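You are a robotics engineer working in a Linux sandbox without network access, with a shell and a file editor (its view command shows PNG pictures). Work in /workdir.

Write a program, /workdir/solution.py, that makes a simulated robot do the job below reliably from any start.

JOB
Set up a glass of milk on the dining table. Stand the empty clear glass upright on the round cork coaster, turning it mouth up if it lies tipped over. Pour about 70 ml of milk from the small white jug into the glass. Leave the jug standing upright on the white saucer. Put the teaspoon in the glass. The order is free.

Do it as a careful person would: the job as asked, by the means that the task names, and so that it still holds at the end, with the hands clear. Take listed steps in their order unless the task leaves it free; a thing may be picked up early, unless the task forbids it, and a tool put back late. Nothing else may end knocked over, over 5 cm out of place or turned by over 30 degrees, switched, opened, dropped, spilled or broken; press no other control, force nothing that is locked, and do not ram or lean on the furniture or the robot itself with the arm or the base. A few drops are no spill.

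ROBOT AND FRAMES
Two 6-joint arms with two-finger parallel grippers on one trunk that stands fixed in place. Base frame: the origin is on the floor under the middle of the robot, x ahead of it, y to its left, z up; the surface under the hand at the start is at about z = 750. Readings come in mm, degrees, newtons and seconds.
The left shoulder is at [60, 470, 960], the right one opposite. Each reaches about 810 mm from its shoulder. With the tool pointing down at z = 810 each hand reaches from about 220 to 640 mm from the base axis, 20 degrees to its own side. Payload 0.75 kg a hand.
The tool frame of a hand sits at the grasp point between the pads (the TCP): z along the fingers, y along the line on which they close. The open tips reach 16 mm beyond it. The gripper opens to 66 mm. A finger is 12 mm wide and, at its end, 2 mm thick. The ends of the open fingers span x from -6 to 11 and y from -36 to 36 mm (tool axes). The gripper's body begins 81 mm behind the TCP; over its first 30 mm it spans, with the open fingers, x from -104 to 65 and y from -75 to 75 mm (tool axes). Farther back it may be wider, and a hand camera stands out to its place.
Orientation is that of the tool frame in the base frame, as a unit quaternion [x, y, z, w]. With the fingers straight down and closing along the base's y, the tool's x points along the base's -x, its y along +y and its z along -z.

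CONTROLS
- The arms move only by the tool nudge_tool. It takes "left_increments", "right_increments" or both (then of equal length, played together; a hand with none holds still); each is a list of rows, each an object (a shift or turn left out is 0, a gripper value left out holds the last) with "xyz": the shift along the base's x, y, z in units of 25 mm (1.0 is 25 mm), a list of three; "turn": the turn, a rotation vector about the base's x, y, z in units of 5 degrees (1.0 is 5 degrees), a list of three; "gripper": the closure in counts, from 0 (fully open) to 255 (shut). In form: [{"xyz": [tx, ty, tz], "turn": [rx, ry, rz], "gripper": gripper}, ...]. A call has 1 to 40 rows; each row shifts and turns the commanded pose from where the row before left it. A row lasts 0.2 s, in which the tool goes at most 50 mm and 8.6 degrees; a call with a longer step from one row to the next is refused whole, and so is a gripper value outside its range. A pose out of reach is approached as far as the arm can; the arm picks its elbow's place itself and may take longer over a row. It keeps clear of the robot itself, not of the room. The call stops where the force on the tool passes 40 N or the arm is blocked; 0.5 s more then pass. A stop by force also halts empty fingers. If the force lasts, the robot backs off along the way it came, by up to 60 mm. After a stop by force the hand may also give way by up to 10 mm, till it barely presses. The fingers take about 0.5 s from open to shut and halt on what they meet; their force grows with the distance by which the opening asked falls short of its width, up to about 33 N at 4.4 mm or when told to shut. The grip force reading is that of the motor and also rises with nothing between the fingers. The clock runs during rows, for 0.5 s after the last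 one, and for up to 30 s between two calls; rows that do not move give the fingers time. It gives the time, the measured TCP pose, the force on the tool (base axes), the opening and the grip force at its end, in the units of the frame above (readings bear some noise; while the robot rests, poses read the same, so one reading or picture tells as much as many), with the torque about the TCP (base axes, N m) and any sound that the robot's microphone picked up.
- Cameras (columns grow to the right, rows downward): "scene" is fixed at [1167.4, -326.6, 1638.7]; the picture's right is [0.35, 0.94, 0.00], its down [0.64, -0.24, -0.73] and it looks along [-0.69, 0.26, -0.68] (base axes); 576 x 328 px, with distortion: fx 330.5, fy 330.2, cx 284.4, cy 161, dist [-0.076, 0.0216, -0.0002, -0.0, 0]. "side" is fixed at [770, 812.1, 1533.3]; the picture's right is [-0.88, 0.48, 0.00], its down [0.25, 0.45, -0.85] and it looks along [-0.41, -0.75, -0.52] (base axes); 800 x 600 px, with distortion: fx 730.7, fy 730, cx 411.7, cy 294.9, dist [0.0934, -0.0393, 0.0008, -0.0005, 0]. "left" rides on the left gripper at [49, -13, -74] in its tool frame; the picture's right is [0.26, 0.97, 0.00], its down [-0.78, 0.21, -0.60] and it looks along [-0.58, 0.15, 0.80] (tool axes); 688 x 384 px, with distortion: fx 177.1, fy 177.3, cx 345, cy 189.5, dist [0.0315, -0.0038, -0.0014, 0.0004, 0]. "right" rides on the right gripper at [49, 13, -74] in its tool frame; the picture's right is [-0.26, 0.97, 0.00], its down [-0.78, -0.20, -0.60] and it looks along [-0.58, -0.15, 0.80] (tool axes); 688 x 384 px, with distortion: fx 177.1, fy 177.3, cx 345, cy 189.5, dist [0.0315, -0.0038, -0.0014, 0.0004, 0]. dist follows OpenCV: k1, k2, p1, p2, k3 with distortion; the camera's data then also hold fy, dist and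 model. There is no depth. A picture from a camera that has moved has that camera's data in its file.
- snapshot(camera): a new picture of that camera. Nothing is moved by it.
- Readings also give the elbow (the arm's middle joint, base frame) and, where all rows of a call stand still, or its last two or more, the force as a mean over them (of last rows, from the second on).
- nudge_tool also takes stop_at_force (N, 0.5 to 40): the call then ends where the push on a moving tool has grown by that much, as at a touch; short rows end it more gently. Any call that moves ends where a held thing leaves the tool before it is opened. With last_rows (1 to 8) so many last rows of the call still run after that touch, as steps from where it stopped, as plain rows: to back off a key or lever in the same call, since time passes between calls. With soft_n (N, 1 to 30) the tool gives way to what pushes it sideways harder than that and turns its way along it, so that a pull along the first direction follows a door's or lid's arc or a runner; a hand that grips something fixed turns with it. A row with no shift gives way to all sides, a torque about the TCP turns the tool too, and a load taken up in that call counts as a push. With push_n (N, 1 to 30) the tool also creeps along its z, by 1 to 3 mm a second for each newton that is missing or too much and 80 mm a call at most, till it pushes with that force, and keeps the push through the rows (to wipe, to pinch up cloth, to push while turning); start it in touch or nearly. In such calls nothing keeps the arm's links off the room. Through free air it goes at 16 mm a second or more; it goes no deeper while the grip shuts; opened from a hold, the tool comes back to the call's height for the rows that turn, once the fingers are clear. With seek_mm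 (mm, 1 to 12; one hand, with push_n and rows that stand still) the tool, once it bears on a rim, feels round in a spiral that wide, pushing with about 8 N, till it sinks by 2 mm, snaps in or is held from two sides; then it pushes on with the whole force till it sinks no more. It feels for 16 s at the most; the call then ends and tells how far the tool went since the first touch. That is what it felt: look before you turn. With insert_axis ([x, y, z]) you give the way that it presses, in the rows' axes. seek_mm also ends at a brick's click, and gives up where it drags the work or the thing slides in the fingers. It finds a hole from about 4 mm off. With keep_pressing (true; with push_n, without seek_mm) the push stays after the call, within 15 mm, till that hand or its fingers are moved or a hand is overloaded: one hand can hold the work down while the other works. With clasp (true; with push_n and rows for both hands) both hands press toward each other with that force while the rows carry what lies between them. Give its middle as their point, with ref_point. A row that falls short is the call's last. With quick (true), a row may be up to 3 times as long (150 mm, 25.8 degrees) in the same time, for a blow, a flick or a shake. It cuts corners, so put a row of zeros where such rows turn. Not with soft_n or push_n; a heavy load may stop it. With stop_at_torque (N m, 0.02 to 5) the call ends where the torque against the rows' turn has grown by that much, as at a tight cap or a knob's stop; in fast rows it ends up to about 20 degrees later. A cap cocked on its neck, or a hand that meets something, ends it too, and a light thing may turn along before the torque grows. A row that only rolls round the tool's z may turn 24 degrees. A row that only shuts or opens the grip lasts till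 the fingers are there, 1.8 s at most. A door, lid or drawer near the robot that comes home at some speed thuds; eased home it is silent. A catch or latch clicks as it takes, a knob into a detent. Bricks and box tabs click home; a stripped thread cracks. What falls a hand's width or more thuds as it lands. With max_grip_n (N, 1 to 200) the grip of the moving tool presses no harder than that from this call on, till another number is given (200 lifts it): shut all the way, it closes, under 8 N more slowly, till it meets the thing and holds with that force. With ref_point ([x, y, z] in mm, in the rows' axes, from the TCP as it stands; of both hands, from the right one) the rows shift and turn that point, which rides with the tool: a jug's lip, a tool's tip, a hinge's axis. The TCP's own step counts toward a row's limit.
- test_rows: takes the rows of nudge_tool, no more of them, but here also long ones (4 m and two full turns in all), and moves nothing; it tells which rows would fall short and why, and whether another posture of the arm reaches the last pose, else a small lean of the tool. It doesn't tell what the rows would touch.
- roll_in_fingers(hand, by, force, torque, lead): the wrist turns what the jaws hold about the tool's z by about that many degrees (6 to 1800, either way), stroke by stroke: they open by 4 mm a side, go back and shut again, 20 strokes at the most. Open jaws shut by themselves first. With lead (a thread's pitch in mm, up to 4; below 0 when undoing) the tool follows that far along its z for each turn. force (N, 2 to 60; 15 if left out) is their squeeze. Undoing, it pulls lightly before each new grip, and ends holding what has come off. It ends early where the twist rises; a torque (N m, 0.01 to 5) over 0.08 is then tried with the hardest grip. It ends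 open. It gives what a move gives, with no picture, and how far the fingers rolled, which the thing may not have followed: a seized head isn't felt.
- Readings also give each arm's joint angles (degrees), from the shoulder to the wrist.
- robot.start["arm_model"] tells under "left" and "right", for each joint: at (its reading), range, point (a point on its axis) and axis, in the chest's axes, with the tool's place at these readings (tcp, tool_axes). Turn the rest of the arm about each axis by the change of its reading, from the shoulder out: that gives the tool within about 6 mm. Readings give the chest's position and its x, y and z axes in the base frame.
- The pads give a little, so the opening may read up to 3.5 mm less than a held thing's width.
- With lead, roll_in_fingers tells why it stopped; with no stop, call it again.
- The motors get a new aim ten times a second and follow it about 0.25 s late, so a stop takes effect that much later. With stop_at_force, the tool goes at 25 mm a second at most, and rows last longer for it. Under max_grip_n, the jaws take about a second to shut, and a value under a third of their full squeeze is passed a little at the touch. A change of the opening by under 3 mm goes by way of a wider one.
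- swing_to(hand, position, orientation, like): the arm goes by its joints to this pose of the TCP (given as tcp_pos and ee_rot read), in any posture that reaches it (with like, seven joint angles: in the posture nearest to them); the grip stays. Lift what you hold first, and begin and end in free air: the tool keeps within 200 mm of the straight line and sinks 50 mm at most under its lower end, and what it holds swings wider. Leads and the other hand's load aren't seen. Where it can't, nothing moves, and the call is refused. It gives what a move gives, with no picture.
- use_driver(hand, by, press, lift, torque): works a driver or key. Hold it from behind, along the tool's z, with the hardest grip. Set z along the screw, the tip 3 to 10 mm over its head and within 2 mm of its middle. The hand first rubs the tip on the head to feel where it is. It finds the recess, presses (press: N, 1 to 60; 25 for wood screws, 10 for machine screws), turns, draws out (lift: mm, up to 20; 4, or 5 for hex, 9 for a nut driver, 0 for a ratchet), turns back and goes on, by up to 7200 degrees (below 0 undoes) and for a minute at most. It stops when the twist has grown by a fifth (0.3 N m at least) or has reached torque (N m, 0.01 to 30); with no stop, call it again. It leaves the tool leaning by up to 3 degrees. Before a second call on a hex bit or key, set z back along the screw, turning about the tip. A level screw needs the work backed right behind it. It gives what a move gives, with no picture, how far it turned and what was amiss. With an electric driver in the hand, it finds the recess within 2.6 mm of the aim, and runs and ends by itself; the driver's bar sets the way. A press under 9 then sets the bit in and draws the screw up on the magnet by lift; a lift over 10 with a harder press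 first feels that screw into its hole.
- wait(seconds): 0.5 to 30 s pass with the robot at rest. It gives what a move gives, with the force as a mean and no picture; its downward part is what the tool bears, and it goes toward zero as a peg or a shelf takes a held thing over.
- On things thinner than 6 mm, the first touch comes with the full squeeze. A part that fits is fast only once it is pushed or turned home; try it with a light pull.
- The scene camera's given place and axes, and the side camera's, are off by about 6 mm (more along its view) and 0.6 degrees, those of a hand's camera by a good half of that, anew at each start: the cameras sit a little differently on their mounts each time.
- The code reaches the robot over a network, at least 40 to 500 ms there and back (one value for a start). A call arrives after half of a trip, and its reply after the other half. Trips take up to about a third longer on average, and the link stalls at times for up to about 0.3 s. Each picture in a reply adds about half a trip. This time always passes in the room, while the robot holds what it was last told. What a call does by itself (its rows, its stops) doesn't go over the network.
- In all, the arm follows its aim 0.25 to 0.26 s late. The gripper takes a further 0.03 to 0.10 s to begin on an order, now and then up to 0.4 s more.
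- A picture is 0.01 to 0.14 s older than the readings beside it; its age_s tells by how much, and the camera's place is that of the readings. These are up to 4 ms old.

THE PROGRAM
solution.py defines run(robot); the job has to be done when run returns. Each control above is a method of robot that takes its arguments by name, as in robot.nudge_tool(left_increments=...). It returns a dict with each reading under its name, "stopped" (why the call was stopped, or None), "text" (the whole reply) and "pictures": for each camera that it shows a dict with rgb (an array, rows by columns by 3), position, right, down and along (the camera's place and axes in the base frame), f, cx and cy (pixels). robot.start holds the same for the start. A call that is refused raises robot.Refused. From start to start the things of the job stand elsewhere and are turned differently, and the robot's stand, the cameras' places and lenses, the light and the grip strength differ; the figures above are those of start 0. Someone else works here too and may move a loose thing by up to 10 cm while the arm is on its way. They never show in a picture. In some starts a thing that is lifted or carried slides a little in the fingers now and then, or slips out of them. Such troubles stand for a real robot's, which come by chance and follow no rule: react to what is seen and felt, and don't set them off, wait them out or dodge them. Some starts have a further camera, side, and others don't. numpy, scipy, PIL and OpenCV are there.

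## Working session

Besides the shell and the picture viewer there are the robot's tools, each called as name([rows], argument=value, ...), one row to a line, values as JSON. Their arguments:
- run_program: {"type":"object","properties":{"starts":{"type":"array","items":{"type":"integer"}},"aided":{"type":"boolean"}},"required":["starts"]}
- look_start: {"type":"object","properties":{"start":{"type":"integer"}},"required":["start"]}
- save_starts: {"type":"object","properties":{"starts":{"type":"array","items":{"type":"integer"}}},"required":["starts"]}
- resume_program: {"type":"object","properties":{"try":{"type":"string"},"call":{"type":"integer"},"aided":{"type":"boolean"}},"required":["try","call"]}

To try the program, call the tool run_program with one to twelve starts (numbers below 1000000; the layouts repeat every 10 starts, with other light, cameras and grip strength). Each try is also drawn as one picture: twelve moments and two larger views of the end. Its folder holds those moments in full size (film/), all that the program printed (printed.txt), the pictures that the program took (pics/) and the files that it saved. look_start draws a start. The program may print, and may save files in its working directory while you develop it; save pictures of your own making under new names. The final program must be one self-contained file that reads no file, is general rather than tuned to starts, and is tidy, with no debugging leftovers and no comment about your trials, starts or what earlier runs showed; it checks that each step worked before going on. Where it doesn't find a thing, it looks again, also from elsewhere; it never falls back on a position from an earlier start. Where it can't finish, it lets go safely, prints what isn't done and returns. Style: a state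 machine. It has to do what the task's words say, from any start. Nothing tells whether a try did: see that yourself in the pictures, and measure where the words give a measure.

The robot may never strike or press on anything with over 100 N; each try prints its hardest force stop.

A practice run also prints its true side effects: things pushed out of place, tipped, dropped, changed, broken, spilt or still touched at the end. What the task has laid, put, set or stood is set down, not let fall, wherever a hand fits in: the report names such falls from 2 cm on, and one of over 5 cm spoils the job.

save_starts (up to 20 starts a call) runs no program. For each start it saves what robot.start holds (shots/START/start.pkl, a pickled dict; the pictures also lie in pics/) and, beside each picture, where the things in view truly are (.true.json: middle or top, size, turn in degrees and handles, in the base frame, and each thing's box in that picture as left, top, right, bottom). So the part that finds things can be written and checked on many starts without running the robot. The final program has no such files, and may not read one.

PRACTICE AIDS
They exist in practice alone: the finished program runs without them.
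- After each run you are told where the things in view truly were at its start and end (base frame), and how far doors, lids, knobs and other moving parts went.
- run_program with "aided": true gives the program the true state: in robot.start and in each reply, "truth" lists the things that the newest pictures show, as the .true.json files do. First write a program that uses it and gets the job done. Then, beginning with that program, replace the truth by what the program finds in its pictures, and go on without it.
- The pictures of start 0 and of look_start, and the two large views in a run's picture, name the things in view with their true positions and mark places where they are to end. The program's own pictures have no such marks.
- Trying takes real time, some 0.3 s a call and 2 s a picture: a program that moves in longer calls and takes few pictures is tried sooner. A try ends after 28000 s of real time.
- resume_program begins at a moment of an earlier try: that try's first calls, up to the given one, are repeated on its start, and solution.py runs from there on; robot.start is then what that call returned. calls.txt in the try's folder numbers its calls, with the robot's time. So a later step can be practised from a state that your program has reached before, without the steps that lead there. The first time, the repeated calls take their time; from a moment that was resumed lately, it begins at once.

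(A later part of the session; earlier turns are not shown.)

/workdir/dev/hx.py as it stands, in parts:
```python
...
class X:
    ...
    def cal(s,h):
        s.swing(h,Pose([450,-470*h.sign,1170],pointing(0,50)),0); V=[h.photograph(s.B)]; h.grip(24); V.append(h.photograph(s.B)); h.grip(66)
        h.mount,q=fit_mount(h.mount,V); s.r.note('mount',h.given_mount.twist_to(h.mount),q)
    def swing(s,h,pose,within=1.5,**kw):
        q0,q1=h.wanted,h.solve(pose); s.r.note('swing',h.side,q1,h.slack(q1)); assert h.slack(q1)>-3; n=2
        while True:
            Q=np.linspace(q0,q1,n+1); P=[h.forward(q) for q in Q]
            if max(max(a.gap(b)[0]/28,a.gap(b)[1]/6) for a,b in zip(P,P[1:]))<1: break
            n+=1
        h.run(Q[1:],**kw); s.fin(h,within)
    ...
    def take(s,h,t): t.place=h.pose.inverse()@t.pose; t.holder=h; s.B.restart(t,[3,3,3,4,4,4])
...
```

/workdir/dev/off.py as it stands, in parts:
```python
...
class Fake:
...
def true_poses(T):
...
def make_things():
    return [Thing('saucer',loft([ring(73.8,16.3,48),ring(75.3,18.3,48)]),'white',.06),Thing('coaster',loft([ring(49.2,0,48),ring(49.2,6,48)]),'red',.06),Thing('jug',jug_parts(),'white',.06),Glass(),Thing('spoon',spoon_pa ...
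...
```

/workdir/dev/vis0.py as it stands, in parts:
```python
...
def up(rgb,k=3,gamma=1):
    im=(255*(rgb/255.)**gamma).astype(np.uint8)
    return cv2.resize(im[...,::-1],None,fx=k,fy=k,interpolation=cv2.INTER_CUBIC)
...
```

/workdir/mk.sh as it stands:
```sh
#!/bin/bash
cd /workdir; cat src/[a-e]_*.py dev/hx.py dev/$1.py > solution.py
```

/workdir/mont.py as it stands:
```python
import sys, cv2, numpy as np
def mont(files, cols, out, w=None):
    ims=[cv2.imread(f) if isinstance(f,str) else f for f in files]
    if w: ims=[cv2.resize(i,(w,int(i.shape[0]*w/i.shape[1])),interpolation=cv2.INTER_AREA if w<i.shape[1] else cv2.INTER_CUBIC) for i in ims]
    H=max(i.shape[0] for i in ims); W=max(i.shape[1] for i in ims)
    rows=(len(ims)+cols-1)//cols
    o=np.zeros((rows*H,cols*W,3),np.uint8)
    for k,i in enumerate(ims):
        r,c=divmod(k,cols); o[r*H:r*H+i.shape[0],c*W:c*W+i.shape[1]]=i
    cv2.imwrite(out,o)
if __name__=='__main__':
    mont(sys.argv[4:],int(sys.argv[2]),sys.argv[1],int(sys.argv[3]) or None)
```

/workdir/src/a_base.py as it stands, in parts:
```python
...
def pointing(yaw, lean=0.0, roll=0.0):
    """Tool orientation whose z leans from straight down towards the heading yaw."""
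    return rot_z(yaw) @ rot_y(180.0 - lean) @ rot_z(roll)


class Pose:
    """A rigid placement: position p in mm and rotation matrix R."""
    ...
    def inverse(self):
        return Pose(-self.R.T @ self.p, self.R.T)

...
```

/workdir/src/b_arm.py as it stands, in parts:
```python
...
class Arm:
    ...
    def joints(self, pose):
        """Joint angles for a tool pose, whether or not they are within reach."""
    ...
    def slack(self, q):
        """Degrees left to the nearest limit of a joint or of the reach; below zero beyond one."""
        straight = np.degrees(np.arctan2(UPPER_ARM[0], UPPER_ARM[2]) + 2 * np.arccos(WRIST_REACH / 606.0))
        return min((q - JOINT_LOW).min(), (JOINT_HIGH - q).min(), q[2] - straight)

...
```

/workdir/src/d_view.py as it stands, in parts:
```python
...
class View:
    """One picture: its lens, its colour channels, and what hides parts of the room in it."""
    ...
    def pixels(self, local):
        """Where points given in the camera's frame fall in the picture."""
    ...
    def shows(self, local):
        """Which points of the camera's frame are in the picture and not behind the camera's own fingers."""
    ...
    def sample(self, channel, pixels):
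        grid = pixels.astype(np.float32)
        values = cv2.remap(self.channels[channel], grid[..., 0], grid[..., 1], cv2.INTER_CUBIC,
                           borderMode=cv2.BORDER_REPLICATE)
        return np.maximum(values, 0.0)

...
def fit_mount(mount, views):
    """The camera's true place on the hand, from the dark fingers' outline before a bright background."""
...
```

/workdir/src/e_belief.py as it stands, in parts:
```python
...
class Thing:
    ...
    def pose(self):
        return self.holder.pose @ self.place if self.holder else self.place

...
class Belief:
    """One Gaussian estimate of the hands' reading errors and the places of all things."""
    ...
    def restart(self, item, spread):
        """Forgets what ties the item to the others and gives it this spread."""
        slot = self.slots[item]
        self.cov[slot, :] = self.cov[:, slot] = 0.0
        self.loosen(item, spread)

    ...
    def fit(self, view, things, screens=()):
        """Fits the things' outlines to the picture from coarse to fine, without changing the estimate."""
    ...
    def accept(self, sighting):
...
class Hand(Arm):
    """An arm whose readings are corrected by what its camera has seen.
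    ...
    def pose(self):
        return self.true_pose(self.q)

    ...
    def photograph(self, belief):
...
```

View /workdir/viz/a.png

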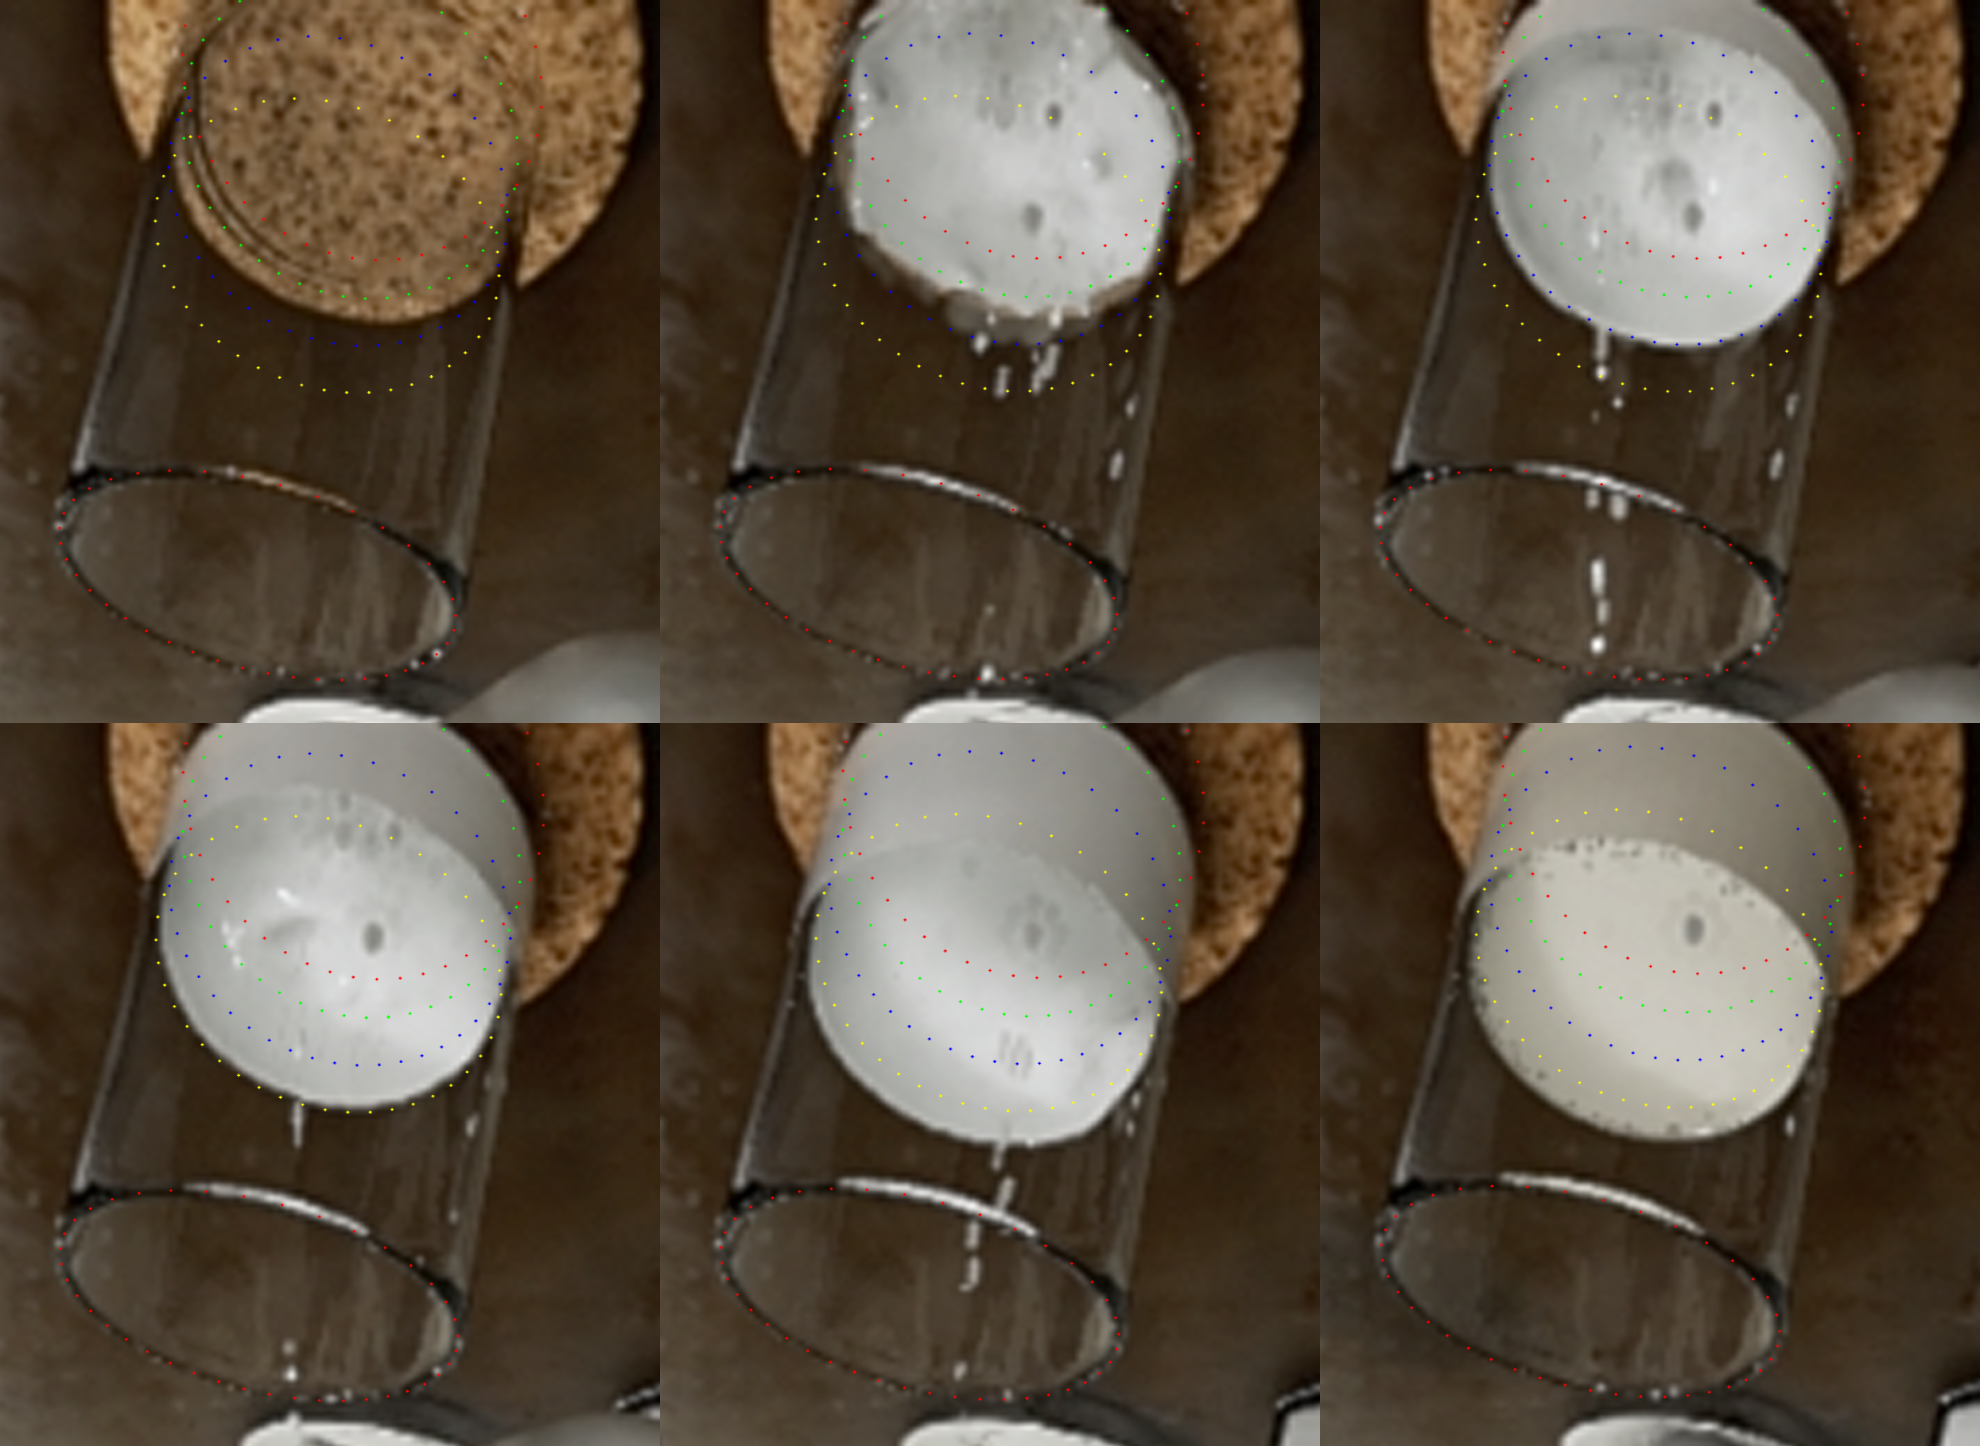

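```bash
cd /workdir && cat > /tmp/b.py <<'E'
exec(open('/workdir/dev/off.py').read())
ims=[]
for s in (0,2,5,7,13,18):
    S=pickle.load(open(f'/workdir/shots/{s}/start.pkl','rb')); P=S['pictures']
    ims+= [up(P['scene']['rgb'][40:260,100:480],1.7,.8),up(P['right']['rgb'],.95,.8),up(P['left']['rgb'],.95,.8)]
mont(ims[:12],3,'/workdir/viz/a.png')
E
python /tmp/b.py
```

```text
(no output)
```

View /workdir/viz/a.png

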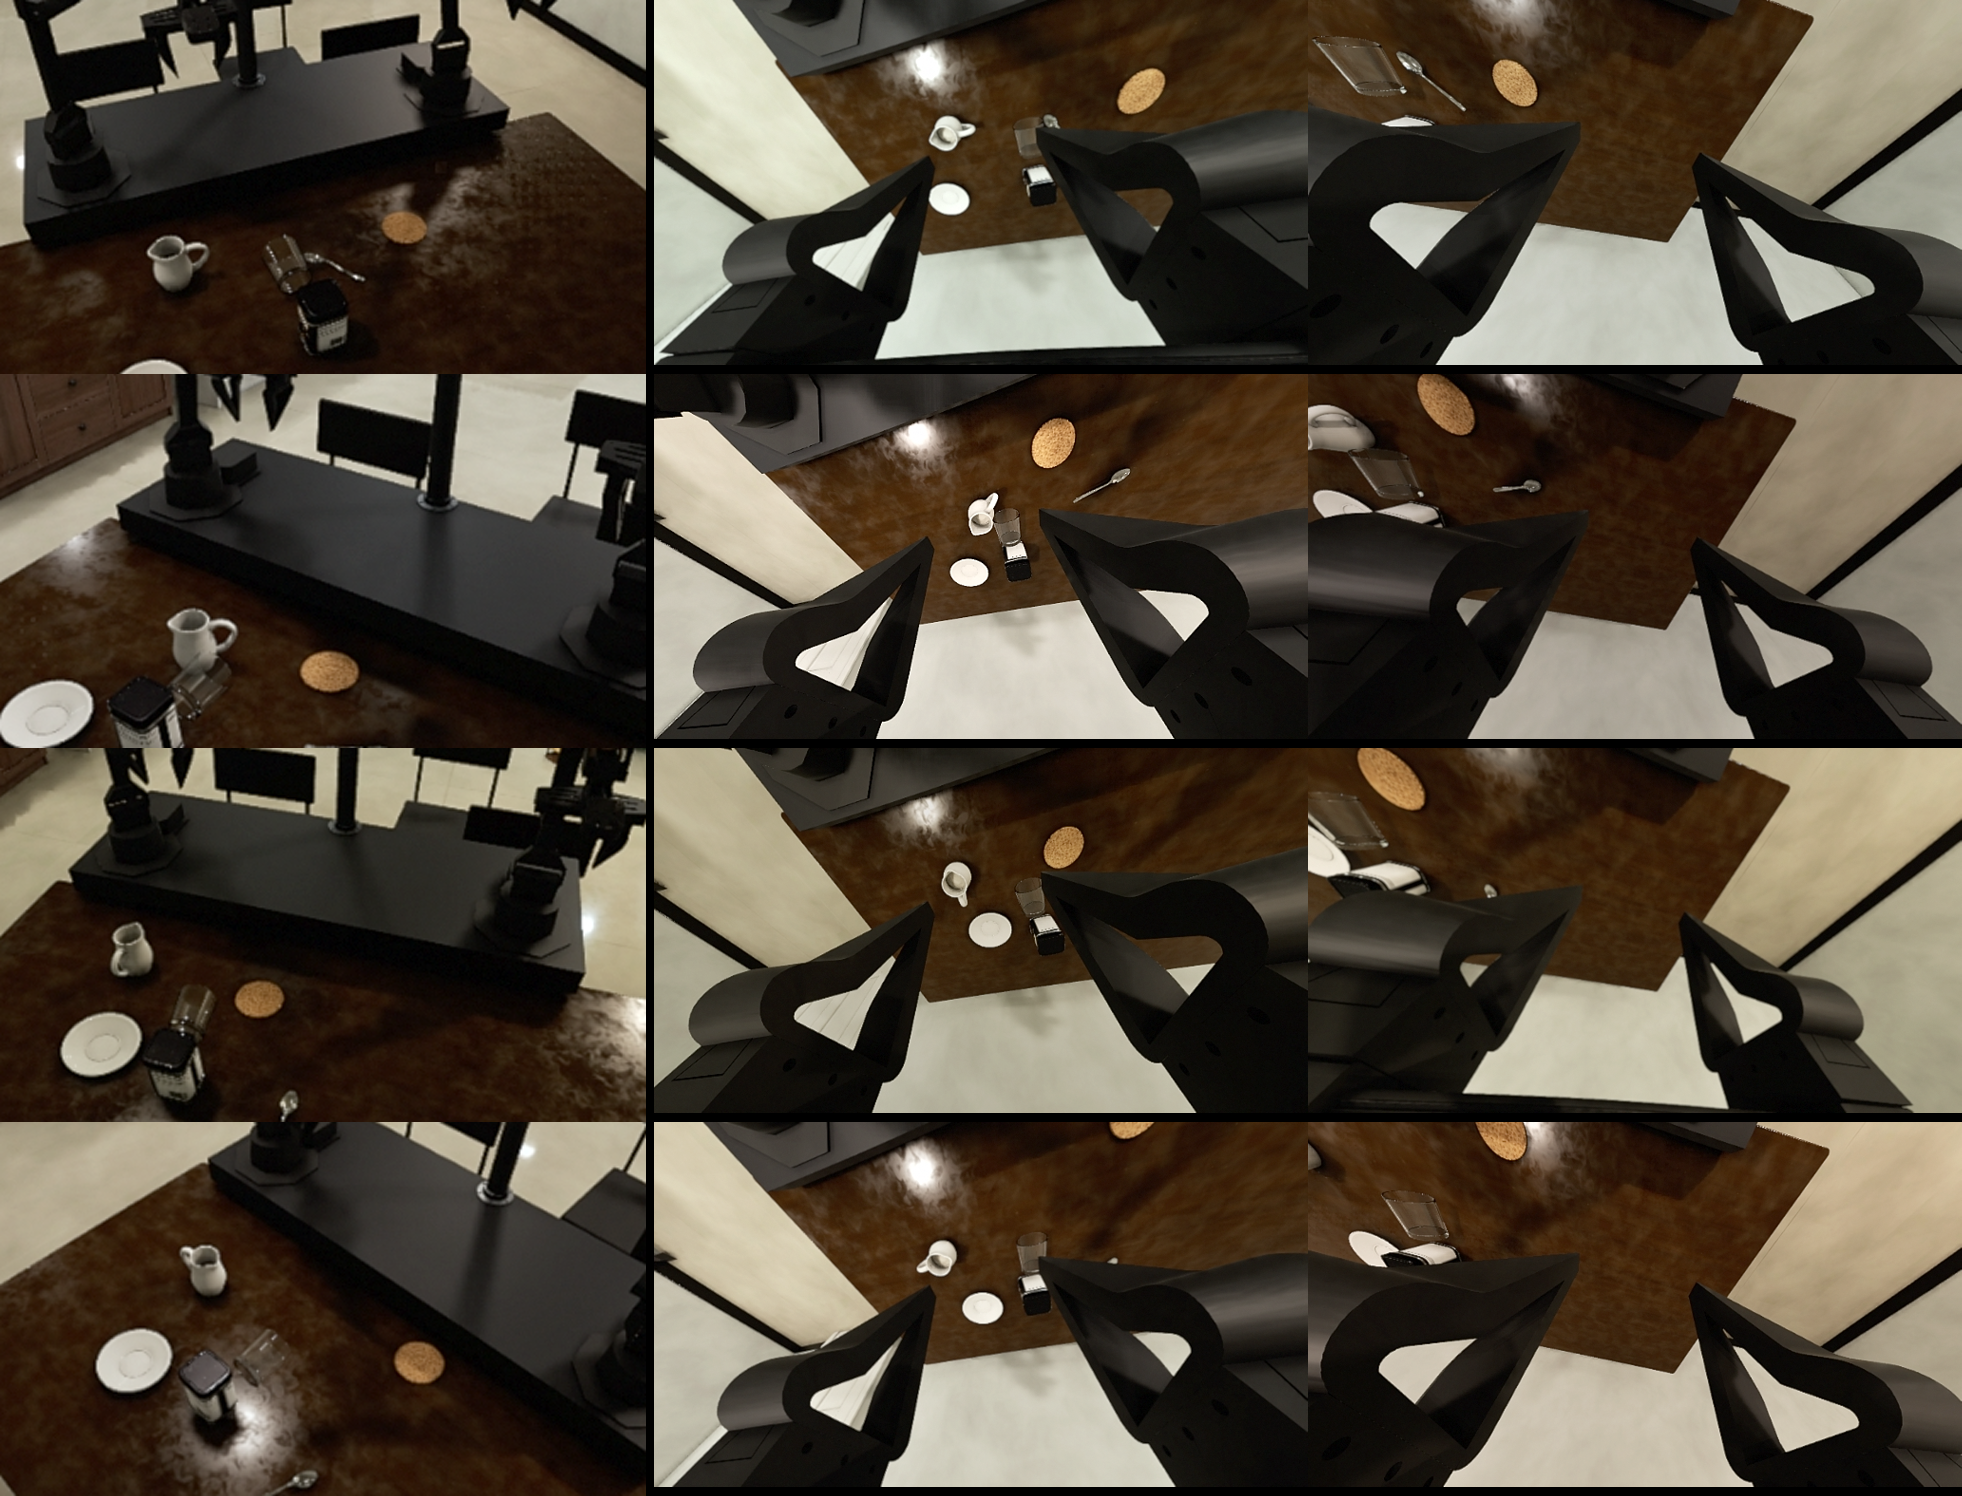

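```bash
cd /workdir/runs/009_start6 && python ../../mont.py ../../viz/a.png 2 980 o057.jpg o058.jpg o059.jpg o060.jpg; python - <<'E'
import pickle
L=pickle.load(open('log.pkl','rb'))
for i in range(188,200):
    t,r,c=L[i]; print(i,c['call'],len(c['kw'].get('right_increments',[])),r.get('right_tcp_pos'),r.get('right_gripper_width'),r.get('right_wrist_force'),[l for l in r['text'].split('\n') if 'sound' in l or 'hear' in l])
print(L[192][1].keys())
E
```

```text
188 nudge_tool 1 [420.0, -189.6, 881.3] 4.6 [4.6, 3.3, 2.5] []
189 snapshot 0 None None None []
190 nudge_tool 3 [421.1, -259.1, 881.7] 4.6 [17.3, 9.0, -5.8] []
191 nudge_tool 13 [563.2, -290.2, 874.1] 4.1 [-24.8, -6.4, -3.3] []
192 nudge_tool 1 [567.4, -288.8, 876.9] 4.0 [-26.9, -8.3, -4.1] []
193 snapshot 0 None None None []
194 nudge_tool 6 [569.6, -283.5, 855.6] 4.0 [-27.0, -9.7, -3.3] []
195 nudge_tool 1 [566.1, -283.8, 854.2] 4.0 [28.4, 8.9, -4.5] []
196 nudge_tool 1 [566.2, -284.5, 855.4] 4.1 [-2.8, -2.0, -11.4] []
197 nudge_tool 1 [568.6, -283.6, 856.9] 4.1 [6.3, 1.8, -8.6] []
198 nudge_tool 1 [565.0, -283.6, 854.5] 4.0 [30.1, 8.9, -5.5] []
199 nudge_tool 1 [567.1, -282.0, 858.1] 4.0 [-23.3, -7.4, -4.2] []
dict_keys(['stopped', 'text', 'time_s', 'left_tcp_pos', 'left_ee_rot', 'left_wrist_force', 'left_ft_torque', 'left_gripper_width', 'left_grasp_force', 'left_joint angles', 'left_elbow', 'right_tcp_pos', 'right_ee_rot', 'right_wrist_force', 'right_ft_torque', 'right_gripper_width', 'right_grasp_force', 'right_joint angles', 'right_elbow', "right joints allow a turn about the tool's z of", 'chest position', 'chest axes', 'truth', 'pictures'])
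```

View /workdir/viz/a.png

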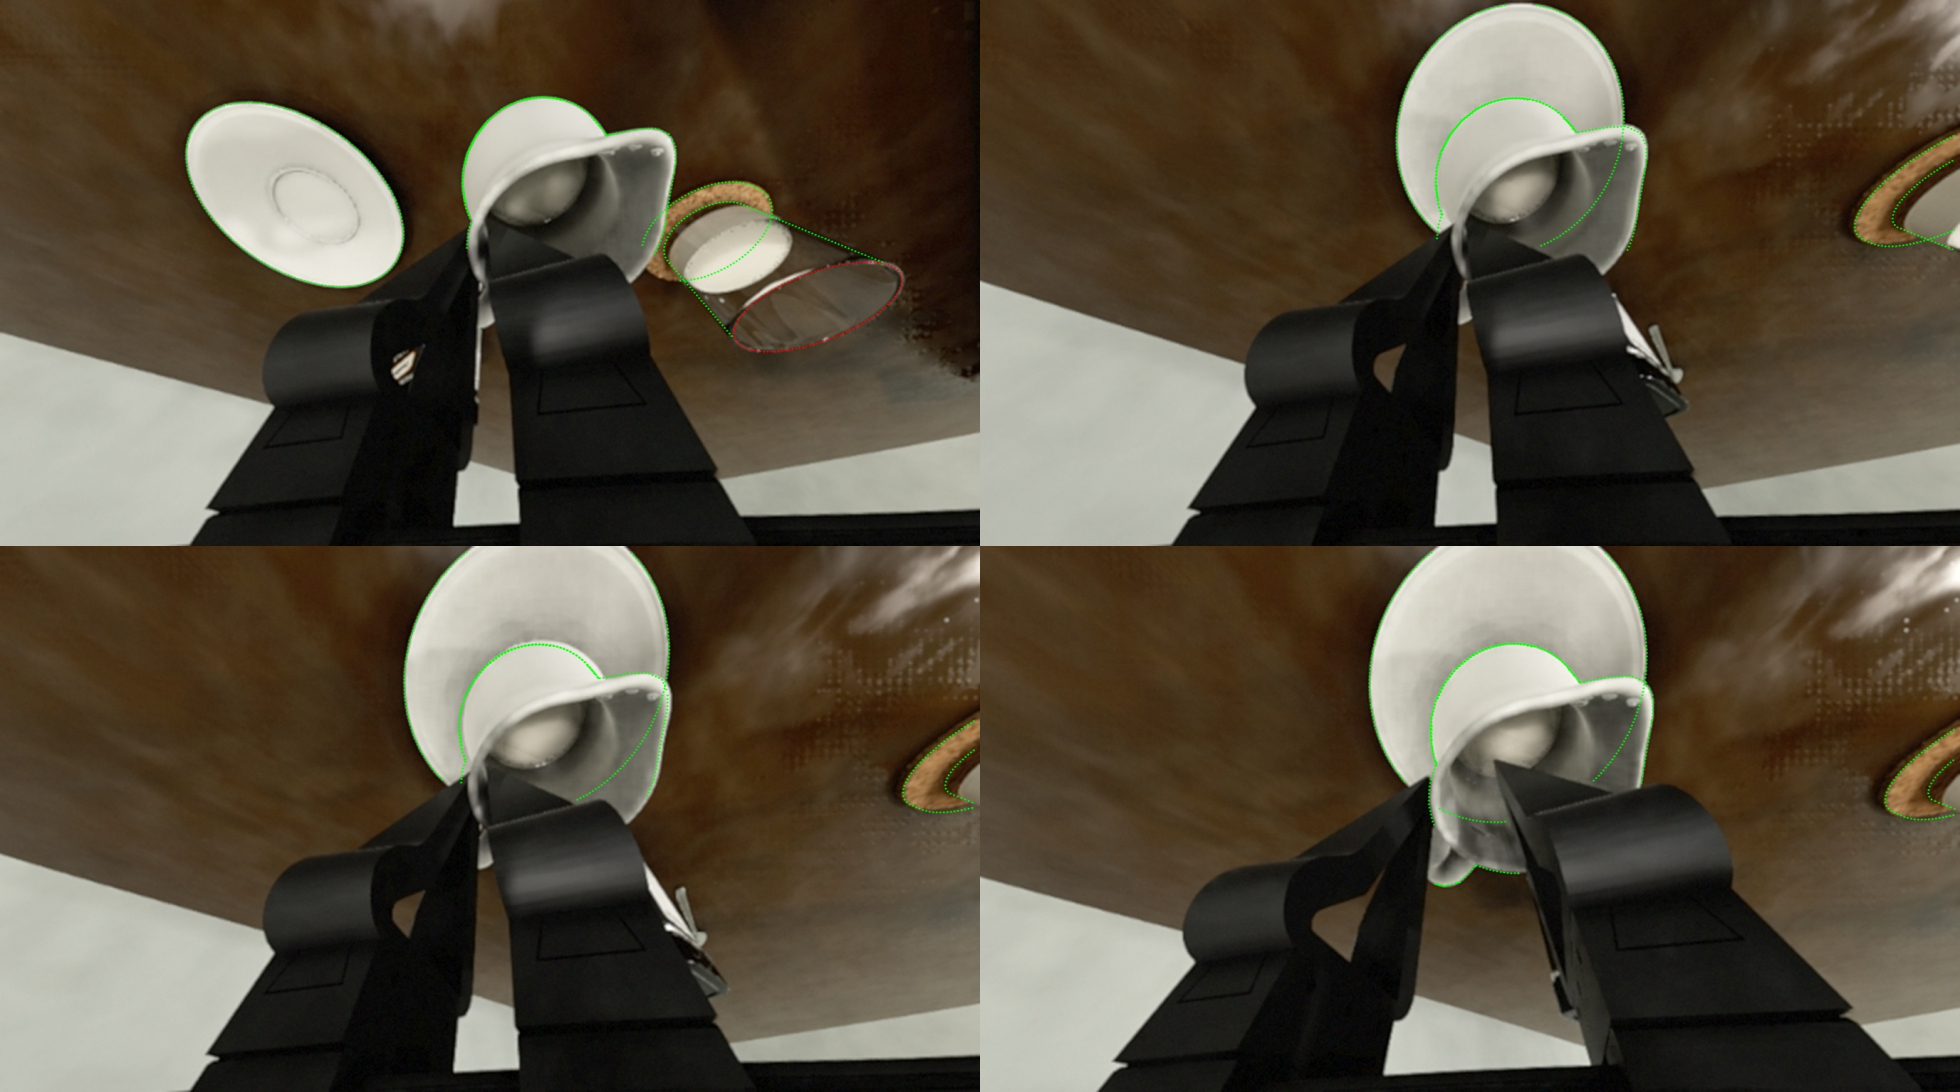

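```bash
cd /workdir && cat > dev/t9.py <<'E'
exec(open('/workdir/dev/off.py').read())
S=pickle.load(open('/workdir/shots/0/start.pkl','rb')); rob=Fake(S)
H={s:Hand(rob,s) for s in('left','right')}
G=np.array([[x,y,765] for x in np.arange(230,760,40) for y in np.arange(-560,341,40)],float)
w=np.where((G[:,0]<680)&(G[:,1]>-480)&(G[:,1]<220),1,.4)
C=[]
for s,h in H.items():
    v=View(S['pictures'][s],h)
    for x,y,z,yaw,lean,roll in itertools.product((300,380,460,540),(120,220,320,420),(1000,1080),(-60,-30,0,30,60),(0,15,30),(0,)):
        P=Pose([x,-y*h.sign,z],pointing(yaw*h.sign,lean,roll)); q=h.joints(P)
        if h.slack(q)<22: continue
        e=P@h.mount; loc=e.inverse()(G); seen=v.shows(loc)&v.shows(e.inverse()(G+[0,0,70]))
        d=np.linalg.norm(loc,axis=1); Q=seen*(330/np.maximum(d,330))**2*((e.p[2]-765)/d)**.5
        C.append((s,(x,y,z,yaw,lean,roll),Q,e.p))
print(len(C))
def val(sel):
    Q=np.sort(np.array([C[i][2] for i in sel]),axis=0)[::-1]; k=min(4,len(sel))
    pen=sum(max(0,130-np.linalg.norm(C[i][3]-C[j][3]))/130 for i,j in itertools.combinations(sel,2))
    return (w*np.sqrt(Q[:k]).sum(0)).sum()/w.sum()-.1*pen
sel=[]
for s in('right','left')*2+('right','left','right'):
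    sel.append(max((i for i in range(len(C)) if C[i][0]==s),key=lambda i:val(sel+[i])))
for it in range(2):
    for k in range(len(sel)):
        rest=sel[:k]+sel[k+1:]; sel[k]=max((i for i in range(len(C)) if C[i][0]==C[sel[k]][0]),key=lambda i:val(rest+[i]))
for i in sorted(sel): print(C[i][:2],C[i][3])
n=(np.array([C[i][2] for i in sel])>.1).sum(0).reshape(14,-1); print(n)
E
python dev/t9.py
```

```text
762
('left', (300, 120, 1080, 30, 15, 0)) [ 235.69  142.   1138.64]
('left', (380, 120, 1000, 60, 0, 0)) [ 344.03  156.1  1073.91]
('left', (460, 220, 1000, 60, 15, 0)) [ 415.31  271.21 1058.64]
('right', (300, 120, 1000, 30, 0, 0)) [ 252.34 -133.55 1075.61]
('right', (300, 320, 1000, 60, 0, 0)) [ 265.5  -355.57 1075.61]
('right', (380, 220, 1080, 30, 0, 0)) [ 332.34 -233.55 1155.61]
('right', (460, 220, 1000, -30, 0, 0)) [ 424.43 -185.5  1075.61]
[[2 2 2 2 2 3 2 2 2 1 3 3 4 4 4 4 3 2 2 2 1 0 0]
 [2 2 2 2 3 3 4 3 2 2 3 4 4 5 5 5 5 4 1 1 1 1 0]
 [1 2 2 4 4 4 5 5 4 4 4 4 4 3 3 4 4 4 3 2 2 0 0]
 [1 1 2 4 4 5 5 5 5 4 4 4 4 4 4 4 5 4 3 2 1 1 1]
 [1 2 4 4 4 4 4 4 4 4 3 3 5 4 4 4 4 4 4 4 3 2 1]
 [2 3 3 3 3 4 3 4 5 4 5 4 3 4 4 4 4 4 4 4 4 3 2]
 [2 3 3 4 4 4 4 4 4 4 5 5 5 4 4 4 5 5 4 4 4 4 3]
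 [4 4 4 4 5 4 4 3 4 4 5 6 7 6 5 5 5 4 5 4 4 4 4]
 [4 4 5 5 5 4 2 3 4 5 7 7 7 7 6 5 5 4 5 4 4 4 4]
 [5 5 5 5 5 3 3 4 4 5 6 7 7 7 7 6 4 4 4 4 4 4 4]
 [4 5 5 5 4 3 3 4 5 4 6 6 7 7 7 6 5 4 3 4 4 4 3]
 [4 4 4 3 3 3 3 5 5 4 6 6 6 7 7 6 5 5 3 3 4 4 3]
 [3 3 3 3 3 3 4 5 5 4 5 6 6 6 6 6 5 4 3 4 4 3 3]
 [3 2 3 2 3 4 4 5 4 4 5 6 6 6 5 5 5 4 3 3 4 3 3]]
```

```bash
cd /workdir && cat > dev/e7.py <<'E'
def experiment(x):
    for h in (x.R,x.L):
        x.cal(h)
    for h in (x.R,x.L):
        for px,py,pz,yaw,lean in ((380,220,1080,30,0),(300,120,1020,30,0),(460,220,1000,-30,0),(480,300,1000,60,15),(300,340,1000,60,0)):
            x.swing(h,Pose([px,-py*h.sign,pz],pointing(yaw*h.sign,lean)),0); x.r.tag='survey'; h.photograph(x.B)
E
./mk.sh e7
```

```text
(no output)
```

run_program(starts=[40,41,42,43,44,45,46,47,48,49], aided=true)

```text
start 40: the program ran to its end; ended at 49 s after 30 calls; force stops 0; side effects: none; picture: runs/010_start40/film.png
truly, at the start (base frame, mm): tumbler middle [445.0, -113.0, 788.0], turned -71.0 degrees; coaster top [403.0, 176.0, 756.0], turned -98.0 degrees; milk jug middle [371.0, -311.0, 800.0], turned 88.0 degrees; saucer top [626.0, -424.0, 756.0], turned 64.0 degrees; teaspoon middle [454.0, -15.0, 757.0], turned -138.0 degrees
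truly, at the end (base frame, mm): tumbler middle [445.0, -113.0, 788.0], turned -71.0 degrees; coaster top [403.0, 176.0, 756.0], turned -98.0 degrees; milk jug middle [371.0, -311.0, 800.0], turned 88.0 degrees; saucer top [626.0, -424.0, 756.0], turned 64.0 degrees; teaspoon middle [454.0, -15.0, 757.0], turned -138.0 degrees; coaster middle [403.0, 176.0, 753.0], turned -98.0 degrees; lid middle [600.0, -100.0, 857.0], turned 0.0 degrees; saucer middle [626.0, -424.0, 760.0], turned 64.0 degrees; tea tin middle [600.0, -100.0, 806.0], turned 0.0 degrees

start 41: the program ran to its end; ended at 41 s after 30 calls; force stops 0; side effects: none; picture: runs/010_start41/film.png
truly, at the start (base frame, mm): tumbler middle [479.0, -86.0, 788.0], turned 82.0 degrees; coaster top [339.0, 80.0, 756.0], turned 164.0 degrees; milk jug middle [319.0, -188.0, 800.0], turned 7.0 degrees; saucer top [542.0, -344.0, 756.0], turned -27.0 degrees; teaspoon middle [466.0, 147.0, 757.0], turned -60.0 degrees
truly, at the end (base frame, mm): tumbler middle [479.0, -86.0, 788.0], turned 82.0 degrees; coaster top [339.0, 80.0, 756.0], turned 164.0 degrees; milk jug middle [319.0, -188.0, 800.0], turned 7.0 degrees; saucer top [542.0, -344.0, 756.0], turned -27.0 degrees; teaspoon middle [466.0, 147.0, 757.0], turned -60.0 degrees; saucer middle [542.0, -344.0, 760.0], turned -27.0 degrees; coaster middle [339.0, 80.0, 753.0], turned 164.0 degrees; lid middle [600.0, -100.0, 857.0], turned 0.0 degrees; tea tin middle [600.0, -100.0, 806.0], turned 0.0 degrees

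start 42: the program ran to its end; ended at 43 s after 30 calls; force stops 0; side effects: none; picture: runs/010_start42/film.png
truly, at the start (base frame, mm): tumbler middle [482.0, -103.0, 787.0], turned -64.0 degrees; coaster top [304.0, 41.0, 756.0], turned -82.0 degrees; milk jug middle [399.0, -157.0, 800.0], turned 133.0 degrees; saucer top [651.0, -286.0, 756.0], turned -92.0 degrees; teaspoon middle [441.0, 163.0, 757.0], turned 112.0 degrees
truly, at the end (base frame, mm): tumbler middle [482.0, -103.0, 787.0], turned -64.0 degrees; coaster top [304.0, 41.0, 756.0], turned -82.0 degrees; milk jug middle [399.0, -157.0, 800.0], turned 133.0 degrees; saucer top [651.0, -286.0, 756.0], turned -92.0 degrees; teaspoon middle [441.0, 163.0, 757.0], turned 112.0 degrees; coaster middle [304.0, 41.0, 753.0], turned -82.0 degrees; lid middle [600.0, -100.0, 857.0], turned 0.0 degrees; saucer middle [651.0, -286.0, 760.0], turned -92.0 degrees; tea tin middle [600.0, -100.0, 806.0], turned 0.0 degrees

start 43: the program ran to its end; ended at 50 s after 30 calls; force stops 0; side effects: none; picture: runs/010_start43/film.png
truly, at the start (base frame, mm): tumbler middle [479.0, -86.0, 788.0], turned 82.0 degrees; coaster top [298.0, -36.0, 756.0], turned -55.0 degrees; milk jug middle [463.0, -225.0, 800.0], turned 91.0 degrees; saucer top [627.0, -268.0, 756.0], turned 115.0 degrees; teaspoon middle [563.0, 28.0, 757.0], turned 136.0 degrees; lid middle [600.0, -100.0, 857.0], turned 0.0 degrees; coaster middle [298.0, -36.0, 753.0], turned -55.0 degrees
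truly, at the end (base frame, mm): tumbler middle [479.0, -86.0, 788.0], turned 82.0 degrees; coaster top [298.0, -36.0, 756.0], turned -55.0 degrees; milk jug middle [463.0, -225.0, 800.0], turned 91.0 degrees; saucer top [627.0, -268.0, 756.0], turned 115.0 degrees; teaspoon middle [563.0, 28.0, 757.0], turned 136.0 degrees; coaster middle [298.0, -36.0, 753.0], turned -55.0 degrees; lid middle [600.0, -100.0, 857.0], turned 0.0 degrees; saucer middle [627.0, -268.0, 760.0], turned 115.0 degrees; tea tin middle [600.0, -100.0, 806.0], turned 0.0 degrees

start 44: the program ran to its end; ended at 46 s after 30 calls; force stops 0; side effects: none; picture: runs/010_start44/film.png
truly, at the start (base frame, mm): tumbler middle [479.0, -86.0, 788.0], turned 82.0 degrees; coaster top [313.0, -30.0, 756.0], turned 45.0 degrees; milk jug middle [311.0, -177.0, 800.0], turned 97.0 degrees; saucer top [536.0, -406.0, 756.0], turned 51.0 degrees; teaspoon middle [443.0, 161.0, 757.0], turned -173.0 degrees
truly, at the end (base frame, mm): tumbler middle [479.0, -86.0, 788.0], turned 82.0 degrees; coaster top [313.0, -30.0, 756.0], turned 45.0 degrees; milk jug middle [311.0, -177.0, 800.0], turned 97.0 degrees; saucer top [536.0, -406.0, 756.0], turned 51.0 degrees; teaspoon middle [443.0, 161.0, 757.0], turned -173.0 degrees; saucer middle [536.0, -406.0, 760.0], turned 51.0 degrees; coaster middle [313.0, -30.0, 753.0], turned 45.0 degrees; lid middle [600.0, -100.0, 857.0], turned 0.0 degrees; tea tin middle [600.0, -100.0, 806.0], turned 0.0 degrees

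start 45: the program ran to its end; ended at 41 s after 30 calls; force stops 0; side effects: none; picture: runs/010_start45/film.png
truly, at the start (base frame, mm): tumbler middle [474.0, -131.0, 788.0], turned -80.0 degrees; coaster top [368.0, -33.0, 756.0], turned 39.0 degrees; milk jug middle [377.0, -324.0, 800.0], turned 1.0 degrees; saucer top [576.0, -279.0, 756.0], turned 137.0 degrees; teaspoon middle [632.0, 109.0, 757.0], turned -177.0 degrees; lid middle [604.0, -101.0, 857.0], turned 2.0 degrees; coaster middle [368.0, -33.0, 753.0], turned 39.0 degrees
truly, at the end (base frame, mm): tumbler middle [474.0, -131.0, 788.0], turned -80.0 degrees; coaster top [368.0, -33.0, 756.0], turned 39.0 degrees; milk jug middle [377.0, -324.0, 800.0], turned 1.0 degrees; saucer top [576.0, -279.0, 756.0], turned 137.0 degrees; teaspoon middle [632.0, 109.0, 757.0], turned -177.0 degrees; saucer middle [576.0, -279.0, 760.0], turned 137.0 degrees; coaster middle [368.0, -33.0, 753.0], turned 39.0 degrees; lid middle [604.0, -101.0, 857.0], turned 2.0 degrees; tea tin middle [604.0, -101.0, 806.0], turned 2.0 degrees

start 46: the program ran to its end; ended at 48 s after 30 calls; force stops 0; side effects: none; picture: runs/010_start46/film.png
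truly, at the start (base frame, mm): tumbler middle [479.0, -86.0, 788.0], turned 82.0 degrees; coaster top [338.0, 3.0, 756.0], turned -60.0 degrees; milk jug middle [362.0, -296.0, 800.0], turned 108.0 degrees; saucer top [543.0, -270.0, 756.0], turned -91.0 degrees; teaspoon middle [578.0, 70.0, 757.0], turned 74.0 degrees
truly, at the end (base frame, mm): tumbler middle [479.0, -86.0, 788.0], turned 82.0 degrees; coaster top [338.0, 3.0, 756.0], turned -60.0 degrees; milk jug middle [362.0, -296.0, 800.0], turned 108.0 degrees; saucer top [543.0, -270.0, 756.0], turned -91.0 degrees; teaspoon middle [578.0, 70.0, 757.0], turned 74.0 degrees; saucer middle [543.0, -270.0, 760.0], turned -91.0 degrees; lid middle [600.0, -100.0, 857.0], turned 0.0 degrees; coaster middle [338.0, 3.0, 753.0], turned -60.0 degrees; tea tin middle [600.0, -100.0, 806.0], turned 0.0 degrees

start 47: the program ran to its end; ended at 41 s after 30 calls; force stops 0; side effects: none; picture: runs/010_start47/film.png
truly, at the start (base frame, mm): tumbler middle [479.0, -86.0, 788.0], turned 82.0 degrees; coaster top [251.0, 135.0, 756.0], turned -67.0 degrees; milk jug middle [412.0, -349.0, 800.0], turned -83.0 degrees; saucer top [652.0, -283.0, 756.0], turned -114.0 degrees; teaspoon middle [635.0, 123.0, 757.0], turned 157.0 degrees; lid middle [600.0, -100.0, 857.0], turned 0.0 degrees
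truly, at the end (base frame, mm): tumbler middle [479.0, -86.0, 788.0], turned 82.0 degrees; coaster top [251.0, 135.0, 756.0], turned -67.0 degrees; milk jug middle [412.0, -349.0, 800.0], turned -83.0 degrees; saucer top [652.0, -283.0, 756.0], turned -114.0 degrees; teaspoon middle [635.0, 123.0, 757.0], turned 157.0 degrees; coaster middle [251.0, 135.0, 753.0], turned -67.0 degrees; lid middle [600.0, -100.0, 857.0], turned 0.0 degrees; saucer middle [652.0, -283.0, 760.0], turned -114.0 degrees; tea tin middle [600.0, -100.0, 806.0], turned 0.0 degrees

start 48: the program ran to its end; ended at 42 s after 30 calls; force stops 0; side effects: none; picture: runs/010_start48/film.png
truly, at the start (base frame, mm): tumbler middle [479.0, -86.0, 788.0], turned 82.0 degrees; coaster top [319.0, 170.0, 756.0], turned -96.0 degrees; milk jug middle [319.0, -273.0, 800.0], turned -84.0 degrees; saucer top [664.0, -396.0, 756.0], turned -123.0 degrees; teaspoon middle [473.0, 184.0, 757.0], turned 81.0 degrees; lid middle [600.0, -100.0, 857.0], turned 0.0 degrees
truly, at the end (base frame, mm): tumbler middle [479.0, -86.0, 788.0], turned 82.0 degrees; coaster top [319.0, 170.0, 756.0], turned -96.0 degrees; milk jug middle [319.0, -273.0, 800.0], turned -84.0 degrees; saucer top [664.0, -396.0, 756.0], turned -123.0 degrees; teaspoon middle [473.0, 184.0, 757.0], turned 81.0 degrees; coaster middle [319.0, 170.0, 753.0], turned -96.0 degrees; lid middle [600.0, -100.0, 857.0], turned 0.0 degrees; tea tin middle [600.0, -100.0, 806.0], turned 0.0 degrees; saucer middle [664.0, -396.0, 760.0], turned -123.0 degrees

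start 49: the program ran to its end; ended at 45 s after 30 calls; force stops 0; side effects: none; picture: runs/010_start49/film.png
truly, at the start (base frame, mm): tumbler middle [479.0, -86.0, 788.0], turned 82.0 degrees; coaster top [367.0, -23.0, 756.0], turned -134.0 degrees; milk jug middle [309.0, -271.0, 800.0], turned -12.0 degrees; saucer top [498.0, -466.0, 756.0], turned 81.0 degrees; teaspoon middle [571.0, 181.0, 757.0], turned -78.0 degrees
truly, at the end (base frame, mm): tumbler middle [479.0, -86.0, 788.0], turned 82.0 degrees; coaster top [367.0, -23.0, 756.0], turned -134.0 degrees; milk jug middle [309.0, -271.0, 800.0], turned -12.0 degrees; saucer top [498.0, -466.0, 756.0], turned 81.0 degrees; teaspoon middle [571.0, 181.0, 757.0], turned -78.0 degrees; saucer middle [498.0, -466.0, 760.0], turned 81.0 degrees; coaster middle [367.0, -23.0, 753.0], turned -134.0 degrees; lid middle [600.0, -100.0, 857.0], turned 0.0 degrees; tea tin middle [600.0, -100.0, 806.0], turned 0.0 degrees
```

```bash
cd /workdir; grep -h mount runs/010*/notes.txt | cut -c1-100 | awk '{print $NF}' | cut -c1-4 | tr '\n' ' '; du -sh runs; df -h . | tail -1
```

```text
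0.90 0.86 0.90 0.88 0.85 0.91 0.90 0.81 0.91 0.89 0.88 0.87 0.89 0.94 0.85 0.81 0.84 0.93 0.86 0.84 722M	runs
/dev/vda        252G  2.3G   79G   3% /
```

```bash
cd /workdir && cat > dev/t10.py <<'E'
exec(open('/workdir/dev/off.py').read())
def calibrated(n):
    L=pickle.load(open(f'/workdir/runs/010_start{n}/log.pkl','rb')); rob=Fake(L[0][1]); H={s:Hand(rob,s) for s in('left','right')}
    T=make_things(); B=Belief(list(H.values())+T)
    tr=[t for _,r,c in L for t in r.get('truth',[]) or []]; tp=true_poses(tr); tp.setdefault('tin',Pose([600,-100,750]))
    for h in H.values(): B.restart(h,h.SPREAD)
    for t in T: t.place=tp[t.name]; B.restart(t,[1,1,0,0,0,0 if t.name in('saucer','coaster') else 15 if t.name=='glass' else 3])
    V={s:[] for s in H}; out=[]
    for tag,r,c in L[1:]:
        if 'left_tcp_pos' in r:
            for h in H.values(): h.take(r)
        if c['call']=='snapshot':
            s=c['kw']['camera']; h=H[s]; rob.next=r['pictures'][s]; v=h.photograph(B)
            if tag!='survey':
                V[s].append(v)
                if len(V[s])==2: h.mount,q=fit_mount(h.mount,V[s])
            else:
                g=B.fit(v,T,T); B.accept(g); out.append(v)
    return out,T,tp
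if __name__=='__main__':
    ims=[]
    for n in (40,42,47):
        V,T,tp=calibrated(n)
        xs,ys=np.arange(200,780,2.),np.arange(-560,340,2.)
        for z,ch in ((8,'plain'),(38,'plain'),(38,'white')):
            G=np.stack(list(np.meshgrid(xs,ys,indexing='ij'))+[np.full((len(xs),len(ys)),750.+z)],-1); M=[]
            for v in V:
                loc=v.pose.inverse()(G); seen=v.shows(loc.reshape(-1,3)).reshape(G.shape[:2]); m=v.sample(ch,v.pixels(loc))
                if ch=='white': m=np.log(m+8)*40
                m=m-np.percentile(m[seen],35)
                m[~seen]=np.nan; M.append(m)
            Q=np.nan_to_num(np.nanpercentile(np.array(M),20,axis=0))
            ims.append(cv2.cvtColor(np.clip(Q*4+30,0,255).astype(np.uint8),cv2.COLOR_GRAY2BGR))
    mont(ims,3,'/workdir/viz/a.png',660)
E
python dev/t10.py 2>&1 | tail -3
```

```text
(no output)
```

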